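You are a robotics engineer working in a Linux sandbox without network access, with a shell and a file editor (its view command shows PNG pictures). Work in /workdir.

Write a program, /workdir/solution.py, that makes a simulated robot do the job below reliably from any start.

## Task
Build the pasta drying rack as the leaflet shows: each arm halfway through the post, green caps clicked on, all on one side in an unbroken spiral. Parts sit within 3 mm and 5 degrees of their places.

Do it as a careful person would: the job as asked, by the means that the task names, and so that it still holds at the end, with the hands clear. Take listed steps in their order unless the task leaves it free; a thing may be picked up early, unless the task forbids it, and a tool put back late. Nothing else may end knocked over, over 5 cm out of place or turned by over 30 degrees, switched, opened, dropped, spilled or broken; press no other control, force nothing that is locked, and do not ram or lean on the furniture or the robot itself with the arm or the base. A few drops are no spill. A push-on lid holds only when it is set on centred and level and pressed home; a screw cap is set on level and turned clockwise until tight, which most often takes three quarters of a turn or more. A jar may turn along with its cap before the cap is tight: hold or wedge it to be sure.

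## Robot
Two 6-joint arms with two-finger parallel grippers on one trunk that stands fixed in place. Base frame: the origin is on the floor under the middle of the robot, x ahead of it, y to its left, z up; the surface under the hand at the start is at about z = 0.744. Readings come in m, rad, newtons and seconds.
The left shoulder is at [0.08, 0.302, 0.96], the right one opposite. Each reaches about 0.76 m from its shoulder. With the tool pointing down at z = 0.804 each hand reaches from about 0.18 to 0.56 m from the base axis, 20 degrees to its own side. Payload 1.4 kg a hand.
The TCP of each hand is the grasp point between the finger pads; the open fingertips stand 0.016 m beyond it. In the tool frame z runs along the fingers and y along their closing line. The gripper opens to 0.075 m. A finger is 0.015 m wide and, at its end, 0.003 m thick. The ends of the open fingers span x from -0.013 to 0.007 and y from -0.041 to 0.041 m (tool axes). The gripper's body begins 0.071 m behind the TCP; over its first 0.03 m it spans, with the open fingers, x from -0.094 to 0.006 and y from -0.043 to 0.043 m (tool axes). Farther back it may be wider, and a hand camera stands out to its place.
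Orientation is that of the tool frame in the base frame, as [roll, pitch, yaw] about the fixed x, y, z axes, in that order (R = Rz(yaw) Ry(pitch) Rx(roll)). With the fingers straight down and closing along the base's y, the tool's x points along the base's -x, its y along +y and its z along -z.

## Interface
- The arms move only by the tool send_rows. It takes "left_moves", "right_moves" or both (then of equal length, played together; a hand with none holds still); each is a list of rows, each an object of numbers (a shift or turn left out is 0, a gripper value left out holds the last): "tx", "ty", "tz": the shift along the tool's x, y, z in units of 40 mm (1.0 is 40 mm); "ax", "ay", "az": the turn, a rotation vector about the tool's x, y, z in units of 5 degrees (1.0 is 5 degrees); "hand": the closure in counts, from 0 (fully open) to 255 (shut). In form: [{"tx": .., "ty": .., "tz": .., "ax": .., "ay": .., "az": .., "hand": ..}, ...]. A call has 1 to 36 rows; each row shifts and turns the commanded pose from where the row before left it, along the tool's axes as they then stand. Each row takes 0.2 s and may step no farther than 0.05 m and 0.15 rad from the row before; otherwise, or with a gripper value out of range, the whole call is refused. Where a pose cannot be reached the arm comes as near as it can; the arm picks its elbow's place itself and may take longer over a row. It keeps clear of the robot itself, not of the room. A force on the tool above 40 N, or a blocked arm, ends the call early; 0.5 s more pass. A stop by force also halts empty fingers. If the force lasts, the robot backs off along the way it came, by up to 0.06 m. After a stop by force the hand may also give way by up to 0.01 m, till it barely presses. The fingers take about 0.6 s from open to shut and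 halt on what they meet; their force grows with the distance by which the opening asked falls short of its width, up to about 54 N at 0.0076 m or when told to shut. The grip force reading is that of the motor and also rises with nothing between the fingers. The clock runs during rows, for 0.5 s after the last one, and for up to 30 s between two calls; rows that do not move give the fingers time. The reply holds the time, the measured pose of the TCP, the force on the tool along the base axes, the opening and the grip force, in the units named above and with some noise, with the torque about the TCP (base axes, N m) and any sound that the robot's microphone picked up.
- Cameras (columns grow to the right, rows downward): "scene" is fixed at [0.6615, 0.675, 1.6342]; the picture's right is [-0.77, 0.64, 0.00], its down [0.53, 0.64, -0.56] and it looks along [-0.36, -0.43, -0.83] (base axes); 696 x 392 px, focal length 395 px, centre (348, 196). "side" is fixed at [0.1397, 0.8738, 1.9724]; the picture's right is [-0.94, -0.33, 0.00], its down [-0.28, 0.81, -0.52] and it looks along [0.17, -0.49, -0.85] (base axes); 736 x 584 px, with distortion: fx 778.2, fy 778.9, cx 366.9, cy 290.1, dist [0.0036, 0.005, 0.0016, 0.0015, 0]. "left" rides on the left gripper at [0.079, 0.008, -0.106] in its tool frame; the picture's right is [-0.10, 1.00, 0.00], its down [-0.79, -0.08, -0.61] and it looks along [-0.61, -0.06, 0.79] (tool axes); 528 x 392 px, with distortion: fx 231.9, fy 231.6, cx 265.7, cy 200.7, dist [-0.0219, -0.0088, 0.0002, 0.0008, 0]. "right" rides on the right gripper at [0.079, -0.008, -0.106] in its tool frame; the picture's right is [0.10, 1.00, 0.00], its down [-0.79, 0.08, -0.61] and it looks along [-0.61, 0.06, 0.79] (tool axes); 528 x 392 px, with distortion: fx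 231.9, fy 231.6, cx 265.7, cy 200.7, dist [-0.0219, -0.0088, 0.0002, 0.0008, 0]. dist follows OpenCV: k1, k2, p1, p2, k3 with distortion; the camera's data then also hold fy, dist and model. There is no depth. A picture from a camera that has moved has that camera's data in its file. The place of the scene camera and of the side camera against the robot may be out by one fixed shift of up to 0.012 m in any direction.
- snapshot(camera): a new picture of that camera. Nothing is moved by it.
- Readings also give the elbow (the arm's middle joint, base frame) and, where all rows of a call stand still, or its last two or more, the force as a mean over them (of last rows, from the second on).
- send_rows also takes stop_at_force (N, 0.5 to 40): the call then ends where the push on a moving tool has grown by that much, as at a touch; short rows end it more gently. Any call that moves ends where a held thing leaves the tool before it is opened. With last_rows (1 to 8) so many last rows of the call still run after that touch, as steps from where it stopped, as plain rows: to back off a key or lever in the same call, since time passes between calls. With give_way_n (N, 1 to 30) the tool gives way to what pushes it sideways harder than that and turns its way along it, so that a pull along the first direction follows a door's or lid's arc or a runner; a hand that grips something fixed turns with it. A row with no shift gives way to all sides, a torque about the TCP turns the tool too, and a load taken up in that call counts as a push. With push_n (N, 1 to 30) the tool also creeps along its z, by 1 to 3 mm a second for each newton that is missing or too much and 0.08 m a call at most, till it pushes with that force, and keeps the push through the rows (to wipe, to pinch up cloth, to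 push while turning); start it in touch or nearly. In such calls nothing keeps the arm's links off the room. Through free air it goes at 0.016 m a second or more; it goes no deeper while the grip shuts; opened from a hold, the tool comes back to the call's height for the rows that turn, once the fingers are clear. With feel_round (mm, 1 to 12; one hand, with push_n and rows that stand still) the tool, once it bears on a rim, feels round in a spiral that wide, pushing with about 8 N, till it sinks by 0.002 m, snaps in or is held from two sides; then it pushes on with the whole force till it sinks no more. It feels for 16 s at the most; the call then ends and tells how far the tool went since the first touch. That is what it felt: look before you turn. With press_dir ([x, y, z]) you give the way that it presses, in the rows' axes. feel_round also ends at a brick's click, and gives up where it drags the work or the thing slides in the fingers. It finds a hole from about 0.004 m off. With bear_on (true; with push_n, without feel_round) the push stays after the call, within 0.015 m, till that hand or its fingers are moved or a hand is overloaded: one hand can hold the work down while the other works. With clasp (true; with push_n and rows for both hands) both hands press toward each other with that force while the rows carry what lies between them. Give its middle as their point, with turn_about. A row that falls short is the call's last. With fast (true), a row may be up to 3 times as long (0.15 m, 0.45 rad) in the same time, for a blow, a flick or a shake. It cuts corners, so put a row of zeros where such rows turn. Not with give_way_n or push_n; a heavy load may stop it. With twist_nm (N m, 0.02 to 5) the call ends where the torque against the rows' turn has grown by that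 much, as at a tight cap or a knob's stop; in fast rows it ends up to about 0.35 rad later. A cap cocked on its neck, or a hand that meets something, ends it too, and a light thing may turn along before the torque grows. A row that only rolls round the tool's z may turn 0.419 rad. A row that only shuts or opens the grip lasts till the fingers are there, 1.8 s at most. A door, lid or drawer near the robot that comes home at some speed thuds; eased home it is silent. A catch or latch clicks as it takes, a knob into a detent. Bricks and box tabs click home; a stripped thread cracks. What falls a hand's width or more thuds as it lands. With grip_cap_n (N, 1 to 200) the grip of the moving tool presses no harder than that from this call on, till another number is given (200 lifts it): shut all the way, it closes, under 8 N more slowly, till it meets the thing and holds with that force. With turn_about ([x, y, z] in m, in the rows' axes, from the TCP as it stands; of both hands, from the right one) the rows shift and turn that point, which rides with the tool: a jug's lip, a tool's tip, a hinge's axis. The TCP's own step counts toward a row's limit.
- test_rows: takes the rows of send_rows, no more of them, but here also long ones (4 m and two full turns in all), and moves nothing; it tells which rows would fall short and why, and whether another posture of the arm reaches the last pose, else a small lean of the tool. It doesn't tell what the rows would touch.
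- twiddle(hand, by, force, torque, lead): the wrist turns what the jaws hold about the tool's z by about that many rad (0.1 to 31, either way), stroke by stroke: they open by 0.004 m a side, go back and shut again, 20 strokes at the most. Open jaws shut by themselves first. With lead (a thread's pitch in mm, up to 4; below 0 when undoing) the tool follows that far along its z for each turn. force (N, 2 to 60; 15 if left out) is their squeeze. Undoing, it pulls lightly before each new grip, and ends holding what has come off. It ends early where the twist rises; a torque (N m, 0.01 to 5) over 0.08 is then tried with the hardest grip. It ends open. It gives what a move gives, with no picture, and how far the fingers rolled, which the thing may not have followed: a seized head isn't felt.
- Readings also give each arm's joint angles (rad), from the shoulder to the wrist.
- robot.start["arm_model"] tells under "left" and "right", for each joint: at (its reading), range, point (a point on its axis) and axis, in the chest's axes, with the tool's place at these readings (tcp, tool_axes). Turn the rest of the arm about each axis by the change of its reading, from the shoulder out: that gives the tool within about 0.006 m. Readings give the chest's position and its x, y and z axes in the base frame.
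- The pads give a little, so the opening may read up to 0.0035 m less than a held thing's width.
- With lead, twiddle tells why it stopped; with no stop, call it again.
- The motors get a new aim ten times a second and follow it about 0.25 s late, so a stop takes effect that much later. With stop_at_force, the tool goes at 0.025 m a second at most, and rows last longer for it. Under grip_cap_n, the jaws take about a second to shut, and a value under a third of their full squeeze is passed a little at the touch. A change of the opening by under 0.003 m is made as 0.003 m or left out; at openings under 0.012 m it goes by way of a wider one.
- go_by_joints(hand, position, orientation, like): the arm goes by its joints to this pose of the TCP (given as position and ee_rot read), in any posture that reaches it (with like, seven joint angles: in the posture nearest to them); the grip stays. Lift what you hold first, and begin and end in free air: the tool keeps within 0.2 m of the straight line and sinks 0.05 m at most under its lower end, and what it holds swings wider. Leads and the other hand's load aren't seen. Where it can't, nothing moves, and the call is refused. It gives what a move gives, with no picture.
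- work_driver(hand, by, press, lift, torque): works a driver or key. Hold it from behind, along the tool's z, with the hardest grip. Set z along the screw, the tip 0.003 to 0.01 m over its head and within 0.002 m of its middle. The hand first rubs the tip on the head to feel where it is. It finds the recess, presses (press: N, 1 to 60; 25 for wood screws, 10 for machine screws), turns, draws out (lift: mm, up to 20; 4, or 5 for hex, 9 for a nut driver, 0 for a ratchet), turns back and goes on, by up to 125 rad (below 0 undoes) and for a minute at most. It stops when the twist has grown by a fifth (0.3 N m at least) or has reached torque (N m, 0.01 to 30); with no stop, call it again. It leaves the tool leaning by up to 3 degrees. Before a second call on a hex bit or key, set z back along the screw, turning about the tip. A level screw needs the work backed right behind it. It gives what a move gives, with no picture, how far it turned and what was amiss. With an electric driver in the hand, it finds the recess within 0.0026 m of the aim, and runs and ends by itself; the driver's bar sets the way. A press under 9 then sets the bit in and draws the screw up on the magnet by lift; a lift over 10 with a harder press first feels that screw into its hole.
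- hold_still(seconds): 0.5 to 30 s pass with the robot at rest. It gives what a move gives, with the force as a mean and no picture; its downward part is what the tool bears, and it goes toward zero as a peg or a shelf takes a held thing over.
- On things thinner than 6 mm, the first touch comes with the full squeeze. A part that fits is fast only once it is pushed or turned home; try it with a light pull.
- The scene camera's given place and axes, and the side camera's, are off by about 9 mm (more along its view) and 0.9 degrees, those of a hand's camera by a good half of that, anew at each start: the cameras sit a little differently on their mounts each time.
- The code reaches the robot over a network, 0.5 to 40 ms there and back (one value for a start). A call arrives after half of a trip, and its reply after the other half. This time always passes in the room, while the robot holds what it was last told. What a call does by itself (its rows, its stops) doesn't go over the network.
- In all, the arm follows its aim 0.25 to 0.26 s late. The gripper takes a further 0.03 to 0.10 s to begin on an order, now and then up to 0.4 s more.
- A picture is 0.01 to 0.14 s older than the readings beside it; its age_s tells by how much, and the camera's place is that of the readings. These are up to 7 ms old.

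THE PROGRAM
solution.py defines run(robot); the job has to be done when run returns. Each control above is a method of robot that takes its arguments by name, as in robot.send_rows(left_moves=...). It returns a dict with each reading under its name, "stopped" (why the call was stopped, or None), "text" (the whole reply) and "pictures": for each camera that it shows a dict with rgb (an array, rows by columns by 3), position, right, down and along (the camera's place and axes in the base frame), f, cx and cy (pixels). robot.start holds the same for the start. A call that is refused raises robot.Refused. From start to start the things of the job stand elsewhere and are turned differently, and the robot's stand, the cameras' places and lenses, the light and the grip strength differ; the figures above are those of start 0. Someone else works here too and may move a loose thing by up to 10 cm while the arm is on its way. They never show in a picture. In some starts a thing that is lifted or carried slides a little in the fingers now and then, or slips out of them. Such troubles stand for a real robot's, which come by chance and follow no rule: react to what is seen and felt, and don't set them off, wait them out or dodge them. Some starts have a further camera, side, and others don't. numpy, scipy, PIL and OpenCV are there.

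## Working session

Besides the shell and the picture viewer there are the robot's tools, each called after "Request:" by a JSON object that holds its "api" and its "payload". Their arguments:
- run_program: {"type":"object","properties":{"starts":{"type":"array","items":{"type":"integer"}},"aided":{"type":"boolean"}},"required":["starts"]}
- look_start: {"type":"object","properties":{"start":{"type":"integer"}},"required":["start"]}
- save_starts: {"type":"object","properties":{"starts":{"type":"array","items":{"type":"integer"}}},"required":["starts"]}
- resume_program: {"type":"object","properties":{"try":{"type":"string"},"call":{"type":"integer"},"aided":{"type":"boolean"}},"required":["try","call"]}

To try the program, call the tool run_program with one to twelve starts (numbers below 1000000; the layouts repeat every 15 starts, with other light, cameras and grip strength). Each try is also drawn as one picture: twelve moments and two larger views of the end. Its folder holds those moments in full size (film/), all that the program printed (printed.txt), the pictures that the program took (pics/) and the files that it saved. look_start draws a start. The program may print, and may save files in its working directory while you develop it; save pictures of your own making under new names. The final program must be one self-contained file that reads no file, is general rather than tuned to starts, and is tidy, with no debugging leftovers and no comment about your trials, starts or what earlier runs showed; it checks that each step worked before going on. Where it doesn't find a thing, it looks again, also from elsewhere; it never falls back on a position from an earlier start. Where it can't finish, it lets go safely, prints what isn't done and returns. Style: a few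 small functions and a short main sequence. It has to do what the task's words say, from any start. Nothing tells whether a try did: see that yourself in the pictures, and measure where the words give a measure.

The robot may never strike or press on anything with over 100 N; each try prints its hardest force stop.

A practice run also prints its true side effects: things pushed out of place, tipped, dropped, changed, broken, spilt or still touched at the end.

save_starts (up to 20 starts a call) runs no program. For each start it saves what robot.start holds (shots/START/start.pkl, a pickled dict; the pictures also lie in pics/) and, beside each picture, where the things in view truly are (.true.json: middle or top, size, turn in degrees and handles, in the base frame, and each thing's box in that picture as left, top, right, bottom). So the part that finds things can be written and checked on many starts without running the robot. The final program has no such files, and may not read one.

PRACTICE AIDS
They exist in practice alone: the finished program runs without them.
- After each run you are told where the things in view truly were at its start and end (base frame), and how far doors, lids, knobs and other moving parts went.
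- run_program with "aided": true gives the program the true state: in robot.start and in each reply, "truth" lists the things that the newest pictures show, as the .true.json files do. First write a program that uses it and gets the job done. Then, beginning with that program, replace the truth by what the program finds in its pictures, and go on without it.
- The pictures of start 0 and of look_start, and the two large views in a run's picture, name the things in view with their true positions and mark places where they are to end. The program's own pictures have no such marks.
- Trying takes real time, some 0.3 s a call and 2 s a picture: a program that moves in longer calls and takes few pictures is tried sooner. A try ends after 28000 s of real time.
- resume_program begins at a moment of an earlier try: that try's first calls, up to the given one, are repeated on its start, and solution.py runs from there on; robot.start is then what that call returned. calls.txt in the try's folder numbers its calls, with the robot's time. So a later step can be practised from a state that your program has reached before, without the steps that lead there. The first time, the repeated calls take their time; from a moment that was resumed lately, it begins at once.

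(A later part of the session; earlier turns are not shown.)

Request:
{"api": "run_program", "payload": {"starts": [105000,106511,108014,109513,111003,112504,114000,115511,117014,118507,120013,121505]}}

```text
start 105000: the program ran to its end; ended at 2085 s after 1473 calls; force stops 0; side effects: none; picture: runs/046_start105000/film.png
truly, at the start (base frame, m): drying rack base middle [0.411, 0.176, 0.761], turned -17.0 degrees; drying rack post middle [0.414, 0.342, 0.776], turned -95.0 degrees; drying rack arm middle [0.377, -0.06, 0.763], turned -76.0 degrees; drying rack arm middle [0.388, -0.104, 0.763], turned -76.0 degrees; drying rack arm middle [0.398, -0.147, 0.763], turned -76.0 degrees; drying rack arm middle [0.409, -0.192, 0.763], turned -76.0 degrees; drying rack arm middle [0.419, -0.235, 0.763], turned -76.0 degrees; drying rack arm middle [0.43, -0.278, 0.763], turned -76.0 degrees; arm end cap middle [0.418, 0.414, 0.754], turned -100.0 degrees; arm end cap middle [0.322, 0.543, 0.754], turned -92.0 degrees; arm end cap middle [0.532, 0.529, 0.754], turned 78.0 degrees; arm end cap middle [0.436, 0.46, 0.754], turned -40.0 degrees; arm end cap middle [0.492, 0.413, 0.754], turned -110.0 degrees; arm end cap middle [0.568, 0.252, 0.754], turned 35.0 degrees; dowel rest middle [0.407, -0.168, 0.753], turned -76.0 degrees; post rest middle [0.424, 0.341, 0.76], turned -95.0 degrees
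truly, at the end (base frame, m): drying rack base middle [0.438, 0.128, 0.761], turned -50.0 degrees; drying rack post middle [0.438, 0.128, 0.9], turned -138.0 degrees; drying rack arm middle [0.5, 0.483, 0.752], turned -120.0 degrees; drying rack arm middle [0.345, -0.16, 0.763], turned 131.0 degrees; drying rack arm middle [0.38, -0.186, 0.765], turned -57.0 degrees; drying rack arm middle [0.385, -0.207, 0.763], turned -49.0 degrees; drying rack arm middle [0.436, 0.125, 0.901], turned 139.0 degrees; drying rack arm middle [0.752, -0.367, 0.752], turned 0.0 degrees; arm end cap middle [0.418, 0.414, 0.754], turned -100.0 degrees; arm end cap middle [0.322, 0.543, 0.754], turned -92.0 degrees; arm end cap middle [0.532, 0.529, 0.754], turned 78.0 degrees; arm end cap middle [0.436, 0.46, 0.754], turned -40.0 degrees; arm end cap middle [0.492, 0.413, 0.754], turned -110.0 degrees; arm end cap middle [0.552, 0.396, 0.754], turned 54.0 degrees; brass grinder nut middle [0.388, -0.425, 0.752], turned -95.0 degrees; white burr ring middle [0.3, -0.513, 0.752], turned -95.0 degrees
Setback at mount first arm: arm 4 did not show where expected.
Setback at mount first arm: the right fingers did not get hold of arm 4.
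Setback at mount first arm: arm 4 did not show where expected.
Setback at mount first arm: arm 5 has moved.
Setback at mount arm 1: no way to take an arm.
Setback at mount arm 1: no way to take an arm.
Setback at mount arm 1: no way to take an arm.
Setback at mount arm 1: no way to take an arm.
Setback at mount arm 1: no way to take an arm.
Setback at mount arm 1: no way to take an arm.
Setback at mount arm 1: no way to take an arm.
Setback at mount arm 1: no way to take an arm.
Gave up: no way to take an arm.
Not done: mount arm 1, mount arm 2, mount cap 2, mount cap 1, mount cap 0, mount arm 3, mount arm 4, mount arm 5, mount cap 5, mount cap 4, mount cap 3, true up

start 106511: the program ran to its end; ended at 1680 s after 1294 calls; force stops 0; side effects: none; picture: runs/046_start106511/film.png
truly, at the start (base frame, m): drying rack base middle [0.552, -0.078, 0.757], turned -95.0 degrees; drying rack post middle [0.451, 0.127, 0.772], turned -104.0 degrees; drying rack arm middle [0.429, -0.296, 0.759], turned -89.0 degrees; drying rack arm middle [0.43, -0.341, 0.759], turned -89.0 degrees; drying rack arm middle [0.43, -0.385, 0.759], turned -89.0 degrees; drying rack arm middle [0.431, -0.431, 0.759], turned -89.0 degrees; drying rack arm middle [0.431, -0.475, 0.759], turned -89.0 degrees; drying rack arm middle [0.432, -0.52, 0.759], turned -89.0 degrees; arm end cap middle [0.359, -0.01, 0.75], turned -82.0 degrees; arm end cap middle [0.398, 0.05, 0.75], turned -100.0 degrees; arm end cap middle [0.512, 0.242, 0.75], turned -162.0 degrees; arm end cap middle [0.464, 0.241, 0.75], turned 61.0 degrees; arm end cap middle [0.712, 0.256, 0.75], turned -57.0 degrees; arm end cap middle [0.672, 0.132, 0.75], turned 11.0 degrees; dowel rest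 middle [0.434, -0.408, 0.749], turned -89.0 degrees; post rest middle [0.461, 0.125, 0.756], turned -104.0 degrees
truly, at the end (base frame, m): drying rack base middle [0.489, -0.064, 0.757], turned 157.0 degrees; drying rack post middle [0.489, -0.064, 0.896], turned 158.0 degrees; drying rack arm middle [0.485, -0.064, 0.897], turned -95.0 degrees; drying rack arm middle [0.486, -0.066, 0.921], turned -68.0 degrees; drying rack arm middle [0.487, -0.067, 0.945], turned -39.0 degrees; drying rack arm middle [0.494, -0.067, 1.017], turned 51.0 degrees; drying rack arm middle [0.489, -0.068, 0.969], turned -8.0 degrees; drying rack arm middle [0.491, -0.068, 0.993], turned 24.0 degrees; arm end cap middle [0.609, -0.015, 0.921], turned -68.0 degrees; arm end cap middle [0.507, 0.064, 0.969], turned -8.0 degrees; arm end cap middle [0.571, 0.036, 0.945], turned 141.0 degrees; arm end cap middle [0.391, 0.017, 1.017], turned 51.0 degrees; arm end cap middle [0.618, -0.076, 0.897], turned -95.0 degrees; arm end cap middle [0.437, 0.054, 0.993], turned -155.0 degrees; dowel rest middle [0.434, -0.408, 0.749], turned -89.0 degrees; post rest middle [0.461, 0.125, 0.756], turned -104.0 degrees
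The rack is built.

start 108014: the program ran to its end; ended at 1549 s after 1196 calls; force stops 0; side effects: none; picture: runs/046_start108014/film.png
truly, at the start (base frame, m): drying rack base middle [0.558, 0.009, 0.767], turned -94.0 degrees; drying rack post middle [0.501, 0.203, 0.782], turned -76.0 degrees; drying rack arm middle [0.54, -0.252, 0.769], turned -113.0 degrees; drying rack arm middle [0.523, -0.294, 0.769], turned -113.0 degrees; drying rack arm middle [0.505, -0.334, 0.769], turned -113.0 degrees; drying rack arm middle [0.488, -0.376, 0.769], turned -113.0 degrees; drying rack arm middle [0.47, -0.417, 0.769], turned -113.0 degrees; drying rack arm middle [0.453, -0.458, 0.769], turned -113.0 degrees; arm end cap middle [0.38, -0.06, 0.76], turned 8.0 degrees; arm end cap middle [0.479, 0.313, 0.76], turned 139.0 degrees; arm end cap middle [0.402, 0.112, 0.76], turned -133.0 degrees; arm end cap middle [0.658, 0.35, 0.76], turned -179.0 degrees; arm end cap middle [0.454, 0.41, 0.76], turned 47.0 degrees; arm end cap middle [0.594, 0.287, 0.76], turned 110.0 degrees; post rest middle [0.511, 0.205, 0.766], turned -76.0 degrees; dowel rest middle [0.5, -0.357, 0.759], turned -113.0 degrees
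truly, at the end (base frame, m): drying rack base middle [0.517, 0.013, 0.767], turned 158.0 degrees; drying rack post middle [0.518, 0.013, 0.906], turned 159.0 degrees; drying rack arm middle [0.515, 0.014, 0.907], turned -97.0 degrees; drying rack arm middle [0.515, 0.012, 0.931], turned -67.0 degrees; drying rack arm middle [0.515, 0.011, 0.955], turned -38.0 degrees; drying rack arm middle [0.517, 0.01, 0.979], turned -7.0 degrees; drying rack arm middle [0.519, 0.01, 1.003], turned 26.0 degrees; drying rack arm middle [0.522, 0.011, 1.027], turned 56.0 degrees; arm end cap middle [0.461, 0.13, 1.003], turned 26.0 degrees; arm end cap middle [0.638, 0.064, 0.931], turned 113.0 degrees; arm end cap middle [0.411, 0.085, 1.027], turned -124.0 degrees; arm end cap middle [0.647, -0.002, 0.907], turned 83.0 degrees; arm end cap middle [0.597, 0.116, 0.955], turned -38.0 degrees; arm end cap middle [0.533, 0.142, 0.979], turned 173.0 degrees; dowel rest middle [0.501, -0.356, 0.759], turned -114.0 degrees; post rest middle [0.511, 0.205, 0.766], turned -76.0 degrees
The rack is built.

start 109513: the program ran to its end; ended at 1311 s after 1009 calls; force stops 0; side effects: none; picture: runs/046_start109513/film.png
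truly, at the start (base frame, m): drying rack base middle [0.463, 0.225, 0.766], turned 54.0 degrees; drying rack post middle [0.452, 0.413, 0.781], turned -84.0 degrees; drying rack arm middle [0.48, 0.017, 0.768], turned -74.0 degrees; drying rack arm middle [0.492, -0.027, 0.768], turned -74.0 degrees; drying rack arm middle [0.504, -0.069, 0.768], turned -74.0 degrees; drying rack arm middle [0.517, -0.113, 0.768], turned -74.0 degrees; drying rack arm middle [0.529, -0.156, 0.768], turned -74.0 degrees; drying rack arm middle [0.542, -0.199, 0.768], turned -74.0 degrees; arm end cap middle [0.373, 0.513, 0.759], turned -99.0 degrees; arm end cap middle [0.574, 0.522, 0.759], turned -84.0 degrees; arm end cap middle [0.625, 0.472, 0.759], turned 14.0 degrees; arm end cap middle [0.424, 0.51, 0.759], turned -23.0 degrees; arm end cap middle [0.637, 0.278, 0.759], turned -92.0 degrees; arm end cap middle [0.282, 0.627, 0.759], turned -139.0 degrees; white burr ring middle [0.439, -0.455, 0.757], turned -86.0 degrees; grinder foot middle [0.424, -0.541, 0.759], turned -86.0 degrees
truly, at the end (base frame, m): drying rack base middle [0.447, 0.183, 0.766], turned -22.0 degrees; drying rack post middle [0.447, 0.183, 0.904], turned 158.0 degrees; drying rack arm middle [0.442, 0.184, 0.905], turned -95.0 degrees; drying rack arm middle [0.443, 0.182, 0.929], turned -66.0 degrees; drying rack arm middle [0.445, 0.182, 0.953], turned -37.0 degrees; drying rack arm middle [0.446, 0.179, 0.977], turned -5.0 degrees; drying rack arm middle [0.448, 0.179, 1.001], turned 21.0 degrees; drying rack arm middle [0.45, 0.181, 1.025], turned 53.0 degrees; arm end cap middle [0.4, 0.304, 1.001], turned -159.0 degrees; arm end cap middle [0.564, 0.237, 0.929], turned -66.0 degrees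; arm end cap middle [0.574, 0.173, 0.905], turned -95.0 degrees; arm end cap middle [0.343, 0.26, 1.025], turned 53.0 degrees; arm end cap middle [0.524, 0.289, 0.953], turned -37.0 degrees; arm end cap middle [0.457, 0.312, 0.977], turned 175.0 degrees; white burr ring middle [0.439, -0.455, 0.757], turned -86.0 degrees; post rest middle [0.461, 0.413, 0.764], turned -84.0 degrees
The rack is built.

start 111003: the program ran to its end; ended at 1641 s after 1279 calls; force stops 0; side effects: none; picture: runs/046_start111003/film.png
truly, at the start (base frame, m): drying rack base middle [0.588, 0.039, 0.763], turned -67.0 degrees; drying rack post middle [0.503, 0.268, 0.778], turned -104.0 degrees; drying rack arm middle [0.515, -0.176, 0.765], turned -94.0 degrees; drying rack arm middle [0.512, -0.221, 0.765], turned -94.0 degrees; drying rack arm middle [0.509, -0.265, 0.765], turned -94.0 degrees; drying rack arm middle [0.505, -0.31, 0.765], turned -94.0 degrees; drying rack arm middle [0.502, -0.354, 0.765], turned -94.0 degrees; drying rack arm middle [0.499, -0.399, 0.765], turned -94.0 degrees; arm end cap middle [0.601, 0.35, 0.756], turned -89.0 degrees; arm end cap middle [0.661, 0.364, 0.756], turned 138.0 degrees; arm end cap middle [0.409, 0.204, 0.756], turned 86.0 degrees; arm end cap middle [0.477, 0.447, 0.756], turned 28.0 degrees; arm end cap middle [0.547, 0.402, 0.756], turned -179.0 degrees; arm end cap middle [0.816, 0.336, 0.756], turned 152.0 degrees; dowel rest middle [0.511, -0.288, 0.755], turned -94.0 degrees; post rest middle [0.512, 0.265, 0.762], turned -104.0 degrees
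truly, at the end (base frame, m): drying rack base middle [0.522, 0.018, 0.763], turned -112.0 degrees; drying rack post middle [0.522, 0.019, 0.902], turned 159.0 degrees; drying rack arm middle [0.518, 0.019, 0.902], turned -96.0 degrees; drying rack arm middle [0.519, 0.018, 0.926], turned -68.0 degrees; drying rack arm middle [0.52, 0.016, 0.95], turned -38.0 degrees; drying rack arm middle [0.522, 0.014, 0.974], turned -7.0 degrees; drying rack arm middle [0.524, 0.014, 0.998], turned 26.0 degrees; drying rack arm middle [0.526, 0.015, 1.022], turned 55.0 degrees; arm end cap middle [0.602, 0.122, 0.95], turned -38.0 degrees; arm end cap middle [0.651, 0.005, 0.902], turned 84.0 degrees; arm end cap middle [0.537, 0.147, 0.974], turned 173.0 degrees; arm end cap middle [0.416, 0.092, 1.022], turned 55.0 degrees; arm end cap middle [0.642, 0.068, 0.926], turned 112.0 degrees; arm end cap middle [0.466, 0.135, 0.998], turned -154.0 degrees; dowel rest middle [0.511, -0.287, 0.755], turned -95.0 degrees; post rest middle [0.512, 0.265, 0.762], turned -105.0 degrees
Setback at mount cap 3: cap 5 did not show where expected.
The rack is built.

start 112504: the program ran to its end; ended at 1673 s after 1277 calls; force stops 0; side effects: none; picture: runs/046_start112504/film.png
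truly, at the start (base frame, m): drying rack base middle [0.555, 0.08, 0.768], turned 93.0 degrees; drying rack post middle [0.501, 0.245, 0.783], turned -89.0 degrees; drying rack arm middle [0.481, -0.084, 0.77], turned -86.0 degrees; drying rack arm middle [0.484, -0.128, 0.77], turned -86.0 degrees; drying rack arm middle [0.488, -0.172, 0.77], turned -86.0 degrees; drying rack arm middle [0.491, -0.218, 0.77], turned -86.0 degrees; drying rack arm middle [0.494, -0.262, 0.77], turned -86.0 degrees; drying rack arm middle [0.498, -0.307, 0.77], turned -86.0 degrees; arm end cap middle [0.706, 0.315, 0.761], turned -142.0 degrees; arm end cap middle [0.767, 0.36, 0.761], turned -159.0 degrees; arm end cap middle [0.389, 0.1, 0.761], turned -164.0 degrees; arm end cap middle [0.341, 0.069, 0.761], turned -68.0 degrees; arm end cap middle [0.559, 0.363, 0.761], turned -96.0 degrees; arm end cap middle [0.387, 0.38, 0.761], turned 2.0 degrees; brass grinder nut middle [0.46, -0.538, 0.758], turned -92.0 degrees; white burr ring middle [0.377, -0.629, 0.759], turned -92.0 degrees
truly, at the end (base frame, m): drying rack base middle [0.505, 0.075, 0.768], turned -20.0 degrees; drying rack post middle [0.505, 0.075, 0.906], turned 162.0 degrees; drying rack arm middle [0.5, 0.076, 0.907], turned -94.0 degrees; drying rack arm middle [0.502, 0.074, 0.931], turned -62.0 degrees; drying rack arm middle [0.503, 0.072, 0.955], turned -35.0 degrees; drying rack arm middle [0.505, 0.072, 0.979], turned -3.0 degrees; drying rack arm middle [0.507, 0.072, 1.003], turned 26.0 degrees; drying rack arm middle [0.509, 0.073, 1.027], turned 57.0 degrees; arm end cap middle [0.579, 0.182, 0.955], turned 145.0 degrees; arm end cap middle [0.397, 0.146, 1.027], turned -123.0 degrees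; arm end cap middle [0.449, 0.192, 1.003], turned -154.0 degrees; arm end cap middle [0.512, 0.205, 0.979], turned -3.0 degrees; arm end cap middle [0.62, 0.136, 0.931], turned -62.0 degrees; arm end cap middle [0.633, 0.067, 0.907], turned -94.0 degrees; brass grinder nut middle [0.46, -0.538, 0.758], turned -92.0 degrees; post rest middle [0.511, 0.245, 0.766], turned -89.0 degrees
Setback at mount arm 2: arm 2 slipped out of the right hand.
The rack is built.

start 114000: the program ran to its end; ended at 1393 s after 1066 calls; force stops 0; side effects: none; picture: runs/046_start114000/film.png
truly, at the start (base frame, m): drying rack base middle [0.411, 0.176, 0.76], turned -17.0 degrees; drying rack post middle [0.414, 0.342, 0.775], turned -95.0 degrees; drying rack arm middle [0.377, -0.06, 0.762], turned -76.0 degrees; drying rack arm middle [0.388, -0.104, 0.762], turned -76.0 degrees; drying rack arm middle [0.398, -0.147, 0.762], turned -76.0 degrees; drying rack arm middle [0.409, -0.192, 0.762], turned -76.0 degrees; drying rack arm middle [0.419, -0.235, 0.762], turned -76.0 degrees; drying rack arm middle [0.43, -0.278, 0.762], turned -76.0 degrees; arm end cap middle [0.418, 0.414, 0.753], turned -100.0 degrees; arm end cap middle [0.322, 0.543, 0.753], turned -92.0 degrees; arm end cap middle [0.532, 0.529, 0.753], turned 78.0 degrees; arm end cap middle [0.436, 0.46, 0.753], turned -40.0 degrees; arm end cap middle [0.492, 0.413, 0.753], turned -110.0 degrees; arm end cap middle [0.568, 0.252, 0.753], turned 35.0 degrees; dowel rest middle [0.407, -0.168, 0.752], turned -76.0 degrees; post rest middle [0.424, 0.341, 0.758], turned -95.0 degrees
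truly, at the end (base frame, m): drying rack base middle [0.436, 0.127, 0.76], turned -111.0 degrees; drying rack post middle [0.436, 0.127, 0.898], turned 160.0 degrees; drying rack arm middle [0.431, 0.127, 0.899], turned -93.0 degrees; drying rack arm middle [0.44, 0.125, 1.019], turned 55.0 degrees; drying rack arm middle [0.432, 0.126, 0.923], turned -65.0 degrees; drying rack arm middle [0.435, 0.126, 0.947], turned -35.0 degrees; drying rack arm middle [0.438, 0.123, 0.995], turned 23.0 degrees; drying rack arm middle [0.437, 0.122, 0.971], turned -5.0 degrees; arm end cap middle [0.553, 0.182, 0.923], turned -65.0 degrees; arm end cap middle [0.33, 0.2, 1.019], turned 56.0 degrees; arm end cap middle [0.386, 0.246, 0.995], turned 23.0 degrees; arm end cap middle [0.511, 0.235, 0.947], turned -35.0 degrees; arm end cap middle [0.564, 0.12, 0.899], turned -93.0 degrees; arm end cap middle [0.448, 0.255, 0.971], turned -5.0 degrees; brass grinder nut middle [0.388, -0.425, 0.75], turned -95.0 degrees; white burr ring middle [0.3, -0.513, 0.751], turned -95.0 degrees
The rack is built.

start 115511: the program ran to its end; ended at 1761 s after 1393 calls; force stops 0; side effects: none; picture: runs/046_start115511/film.png
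truly, at the start (base frame, m): drying rack base middle [0.552, -0.078, 0.751], turned -95.0 degrees; drying rack post middle [0.451, 0.127, 0.766], turned -104.0 degrees; drying rack arm middle [0.429, -0.296, 0.753], turned -89.0 degrees; drying rack arm middle [0.43, -0.341, 0.753], turned -89.0 degrees; drying rack arm middle [0.43, -0.385, 0.753], turned -89.0 degrees; drying rack arm middle [0.431, -0.431, 0.753], turned -89.0 degrees; drying rack arm middle [0.431, -0.475, 0.753], turned -89.0 degrees; drying rack arm middle [0.432, -0.52, 0.753], turned -89.0 degrees; arm end cap middle [0.359, -0.01, 0.744], turned -82.0 degrees; arm end cap middle [0.398, 0.05, 0.744], turned -100.0 degrees; arm end cap middle [0.512, 0.242, 0.744], turned -162.0 degrees; arm end cap middle [0.464, 0.241, 0.744], turned 61.0 degrees; arm end cap middle [0.712, 0.256, 0.744], turned -57.0 degrees; arm end cap middle [0.672, 0.132, 0.744], turned 11.0 degrees; dowel rest middle [0.434, -0.408, 0.743], turned -89.0 degrees; post rest middle [0.461, 0.125, 0.75], turned -104.0 degrees
truly, at the end (base frame, m): drying rack base middle [0.5, -0.068, 0.751], turned 158.0 degrees; drying rack post middle [0.5, -0.068, 0.89], turned 159.0 degrees; drying rack arm middle [0.497, -0.067, 0.891], turned -95.0 degrees; drying rack arm middle [0.495, -0.069, 0.915], turned -65.0 degrees; drying rack arm middle [0.498, -0.07, 0.939], turned -36.0 degrees; drying rack arm middle [0.503, -0.07, 1.011], turned 54.0 degrees; drying rack arm middle [0.499, -0.072, 0.963], turned -7.0 degrees; drying rack arm middle [0.502, -0.072, 0.987], turned 26.0 degrees; arm end cap middle [0.617, -0.014, 0.915], turned -65.0 degrees; arm end cap middle [0.577, 0.038, 0.939], turned -36.0 degrees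; arm end cap middle [0.395, 0.007, 1.011], turned -126.0 degrees; arm end cap middle [0.444, 0.048, 0.987], turned -154.0 degrees; arm end cap middle [0.63, -0.08, 0.891], turned -95.0 degrees; arm end cap middle [0.514, 0.06, 0.963], turned -7.0 degrees; dowel rest middle [0.435, -0.408, 0.743], turned -89.0 degrees; post rest middle [0.461, 0.125, 0.75], turned -104.0 degrees
Setback at mount cap 1: cap 1 has moved.
The rack is built.

start 117014: the program ran to its end; ended at 1467 s after 1121 calls; force stops 0; side effects: none; picture: runs/046_start117014/film.png
truly, at the start (base frame, m): drying rack base middle [0.509, 0.012, 0.753], turned -94.0 degrees; drying rack post middle [0.451, 0.206, 0.768], turned -76.0 degrees; drying rack arm middle [0.49, -0.25, 0.755], turned -113.0 degrees; drying rack arm middle [0.473, -0.291, 0.755], turned -113.0 degrees; drying rack arm middle [0.456, -0.332, 0.755], turned -113.0 degrees; drying rack arm middle [0.438, -0.374, 0.755], turned -113.0 degrees; drying rack arm middle [0.42, -0.415, 0.755], turned -113.0 degrees; drying rack arm middle [0.403, -0.456, 0.755], turned -113.0 degrees; arm end cap middle [0.33, -0.058, 0.746], turned 8.0 degrees; arm end cap middle [0.43, 0.315, 0.746], turned 139.0 degrees; arm end cap middle [0.352, 0.115, 0.746], turned -133.0 degrees; arm end cap middle [0.608, 0.353, 0.746], turned -179.0 degrees; arm end cap middle [0.404, 0.413, 0.746], turned 47.0 degrees; arm end cap middle [0.544, 0.29, 0.746], turned 110.0 degrees; post rest middle [0.461, 0.207, 0.751], turned -76.0 degrees; dowel rest middle [0.45, -0.354, 0.745], turned -113.0 degrees
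truly, at the end (base frame, m): drying rack base middle [0.495, 0.013, 0.753], turned 158.0 degrees; drying rack post middle [0.494, 0.013, 0.891], turned 158.0 degrees; drying rack arm middle [0.491, 0.013, 0.892], turned -96.0 degrees; drying rack arm middle [0.492, 0.012, 0.916], turned -68.0 degrees; drying rack arm middle [0.493, 0.011, 0.94], turned -39.0 degrees; drying rack arm middle [0.494, 0.009, 0.964], turned -7.0 degrees; drying rack arm middle [0.496, 0.009, 0.988], turned 25.0 degrees; drying rack arm middle [0.497, 0.011, 1.012], turned 56.0 degrees; arm end cap middle [0.44, 0.13, 0.988], turned 23.0 degrees; arm end cap middle [0.576, 0.115, 0.94], turned 141.0 degrees; arm end cap middle [0.387, 0.086, 1.012], turned 56.0 degrees; arm end cap middle [0.624, 0.0, 0.892], turned 84.0 degrees; arm end cap middle [0.616, 0.062, 0.916], turned -68.0 degrees; arm end cap middle [0.509, 0.142, 0.964], turned 173.0 degrees; dowel rest middle [0.45, -0.354, 0.745], turned -113.0 degrees; post rest middle [0.461, 0.207, 0.751], turned -76.0 degrees
The rack is built.

start 118507: the program ran to its end; ended at 1526 s after 1195 calls; force stops 0; side effects: none; picture: runs/046_start118507/film.png
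truly, at the start (base frame, m): drying rack base middle [0.601, -0.087, 0.756], turned 82.0 degrees; drying rack post middle [0.531, 0.155, 0.771], turned -88.0 degrees; drying rack arm middle [0.532, -0.264, 0.758], turned -88.0 degrees; drying rack arm middle [0.534, -0.309, 0.758], turned -88.0 degrees; drying rack arm middle [0.536, -0.353, 0.758], turned -88.0 degrees; drying rack arm middle [0.537, -0.399, 0.758], turned -88.0 degrees; drying rack arm middle [0.539, -0.443, 0.758], turned -88.0 degrees; drying rack arm middle [0.541, -0.488, 0.758], turned -88.0 degrees; arm end cap middle [0.611, 0.084, 0.749], turned -45.0 degrees; arm end cap middle [0.696, 0.256, 0.749], turned -148.0 degrees; arm end cap middle [0.613, 0.389, 0.749], turned 151.0 degrees; arm end cap middle [0.544, 0.243, 0.749], turned -66.0 degrees; arm end cap middle [0.426, 0.378, 0.749], turned 28.0 degrees; arm end cap middle [0.425, 0.26, 0.749], turned 36.0 degrees; white burr ring middle [0.409, -0.722, 0.747], turned -92.0 degrees; dowel rest middle [0.541, -0.376, 0.748], turned -88.0 degrees
truly, at the end (base frame, m): drying rack base middle [0.49, -0.034, 0.756], turned -22.0 degrees; drying rack post middle [0.49, -0.034, 0.894], turned 160.0 degrees; drying rack arm middle [0.486, -0.033, 0.895], turned -93.0 degrees; drying rack arm middle [0.487, -0.035, 0.919], turned -66.0 degrees; drying rack arm middle [0.488, -0.037, 0.943], turned -36.0 degrees; drying rack arm middle [0.49, -0.039, 0.967], turned -4.0 degrees; drying rack arm middle [0.492, -0.038, 0.991], turned 26.0 degrees; drying rack arm middle [0.494, -0.036, 1.015], turned 53.0 degrees; arm end cap middle [0.434, 0.082, 0.991], turned 26.0 degrees; arm end cap middle [0.619, -0.04, 0.895], turned -93.0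 degrees; arm end cap middle [0.387, 0.044, 1.015], turned -127.0 degrees; arm end cap middle [0.498, 0.094, 0.967], turned -4.0 degrees; arm end cap middle [0.609, 0.02, 0.919], turned -66.0 degrees; arm end cap middle [0.567, 0.07, 0.943], turned -36.0 degrees; dowel rest middle [0.541, -0.376, 0.748], turned -88.0 degrees
The rack is built.

start 120013: the program ran to its end; ended at 1392 s after 1040 calls; force stops 0; side effects: none; picture: runs/046_start120013/film.png
truly, at the start (base frame, m): drying rack base middle [0.429, -0.028, 0.749], turned 54.0 degrees; drying rack post middle [0.419, 0.16, 0.764], turned -84.0 degrees; drying rack arm middle [0.447, -0.236, 0.751], turned -74.0 degrees; drying rack arm middle [0.459, -0.279, 0.751], turned -74.0 degrees; drying rack arm middle [0.471, -0.322, 0.751], turned -74.0 degrees; drying rack arm middle [0.484, -0.366, 0.751], turned -74.0 degrees; drying rack arm middle [0.496, -0.408, 0.751], turned -74.0 degrees; drying rack arm middle [0.508, -0.452, 0.751], turned -74.0 degrees; arm end cap middle [0.34, 0.261, 0.742], turned -99.0 degrees; arm end cap middle [0.541, 0.269, 0.742], turned -84.0 degrees; arm end cap middle [0.592, 0.219, 0.742], turned 14.0 degrees; arm end cap middle [0.391, 0.257, 0.742], turned -23.0 degrees; arm end cap middle [0.604, 0.025, 0.742], turned -92.0 degrees; arm end cap middle [0.248, 0.374, 0.742], turned -139.0 degrees; dowel rest middle [0.481, -0.343, 0.741], turned -74.0 degrees; post rest middle [0.428, 0.161, 0.747], turned -84.0 degrees
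truly, at the end (base frame, m): drying rack base middle [0.451, -0.023, 0.749], turned -22.0 degrees; drying rack post middle [0.452, -0.023, 0.887], turned 159.0 degrees; drying rack arm middle [0.447, -0.023, 0.888], turned -93.0 degrees; drying rack arm middle [0.449, -0.024, 0.912], turned -66.0 degrees; drying rack arm middle [0.449, -0.027, 0.936], turned -38.0 degrees; drying rack arm middle [0.451, -0.028, 0.96], turned -7.0 degrees; drying rack arm middle [0.453, -0.027, 0.984], turned 25.0 degrees; drying rack arm middle [0.455, -0.026, 1.008], turned 52.0 degrees; arm end cap middle [0.53, 0.078, 0.936], turned -38.0 degrees; arm end cap middle [0.396, 0.093, 0.984], turned 25.0 degrees; arm end cap middle [0.35, 0.056, 1.008], turned 52.0 degrees; arm end cap middle [0.571, 0.03, 0.912], turned -66.0 degrees; arm end cap middle [0.58, -0.031, 0.888], turned -93.0 degrees; arm end cap middle [0.467, 0.104, 0.96], turned 173.0 degrees; dowel rest middle [0.482, -0.341, 0.741], turned -75.0 degrees; post rest middle [0.428, 0.161, 0.747], turned -84.0 degrees
The rack is built.

start 121505: the program ran to its end; ended at 1453 s after 1095 calls; force stops 0; side effects: none; picture: runs/046_start121505/film.png
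truly, at the start (base frame, m): drying rack base middle [0.515, 0.052, 0.758], turned 15.0 degrees; drying rack post middle [0.4, 0.277, 0.773], turned -93.0 degrees; drying rack arm middle [0.502, -0.189, 0.76], turned -96.0 degrees; drying rack arm middle [0.498, -0.234, 0.76], turned -96.0 degrees; drying rack arm middle [0.493, -0.278, 0.76], turned -96.0 degrees; drying rack arm middle [0.489, -0.323, 0.76], turned -96.0 degrees; drying rack arm middle [0.485, -0.367, 0.76], turned -96.0 degrees; drying rack arm middle [0.48, -0.412, 0.76], turned -96.0 degrees; arm end cap middle [0.532, 0.398, 0.751], turned 80.0 degrees; arm end cap middle [0.676, 0.334, 0.751], turned -147.0 degrees; arm end cap middle [0.636, 0.433, 0.751], turned -166.0 degrees; arm end cap middle [0.718, 0.259, 0.751], turned 112.0 degrees; arm end cap middle [0.466, 0.481, 0.751], turned -112.0 degrees; arm end cap middle [0.405, 0.393, 0.751], turned 169.0 degrees; post rest middle [0.409, 0.276, 0.756], turned -93.0 degrees; dowel rest middle [0.495, -0.301, 0.75], turned -96.0 degrees
truly, at the end (base frame, m): drying rack base middle [0.506, 0.035, 0.758], turned -112.0 degrees; drying rack post middle [0.506, 0.035, 0.896], turned 159.0 degrees; drying rack arm middle [0.503, 0.036, 0.897], turned -97.0 degrees; drying rack arm middle [0.503, 0.034, 0.921], turned -68.0 degrees; drying rack arm middle [0.504, 0.033, 0.945], turned -38.0 degrees; drying rack arm middle [0.506, 0.031, 0.969], turned -7.0 degrees; drying rack arm middle [0.508, 0.031, 0.993], turned 25.0 degrees; drying rack arm middle [0.509, 0.033, 1.017], turned 54.0 degrees; arm end cap middle [0.587, 0.137, 0.945], turned -39.0 degrees; arm end cap middle [0.635, 0.021, 0.897], turned 83.0 degrees; arm end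 cap middle [0.522, 0.163, 0.969], turned 173.0 degrees; arm end cap middle [0.401, 0.111, 1.017], turned -126.0 degrees; arm end cap middle [0.627, 0.084, 0.921], turned 112.0 degrees; arm end cap middle [0.452, 0.152, 0.993], turned -155.0 degrees; post rest middle [0.409, 0.276, 0.756], turned -93.0 degrees; dowel rest middle [0.495, -0.301, 0.75], turned -96.0 degrees
The rack is built.
```

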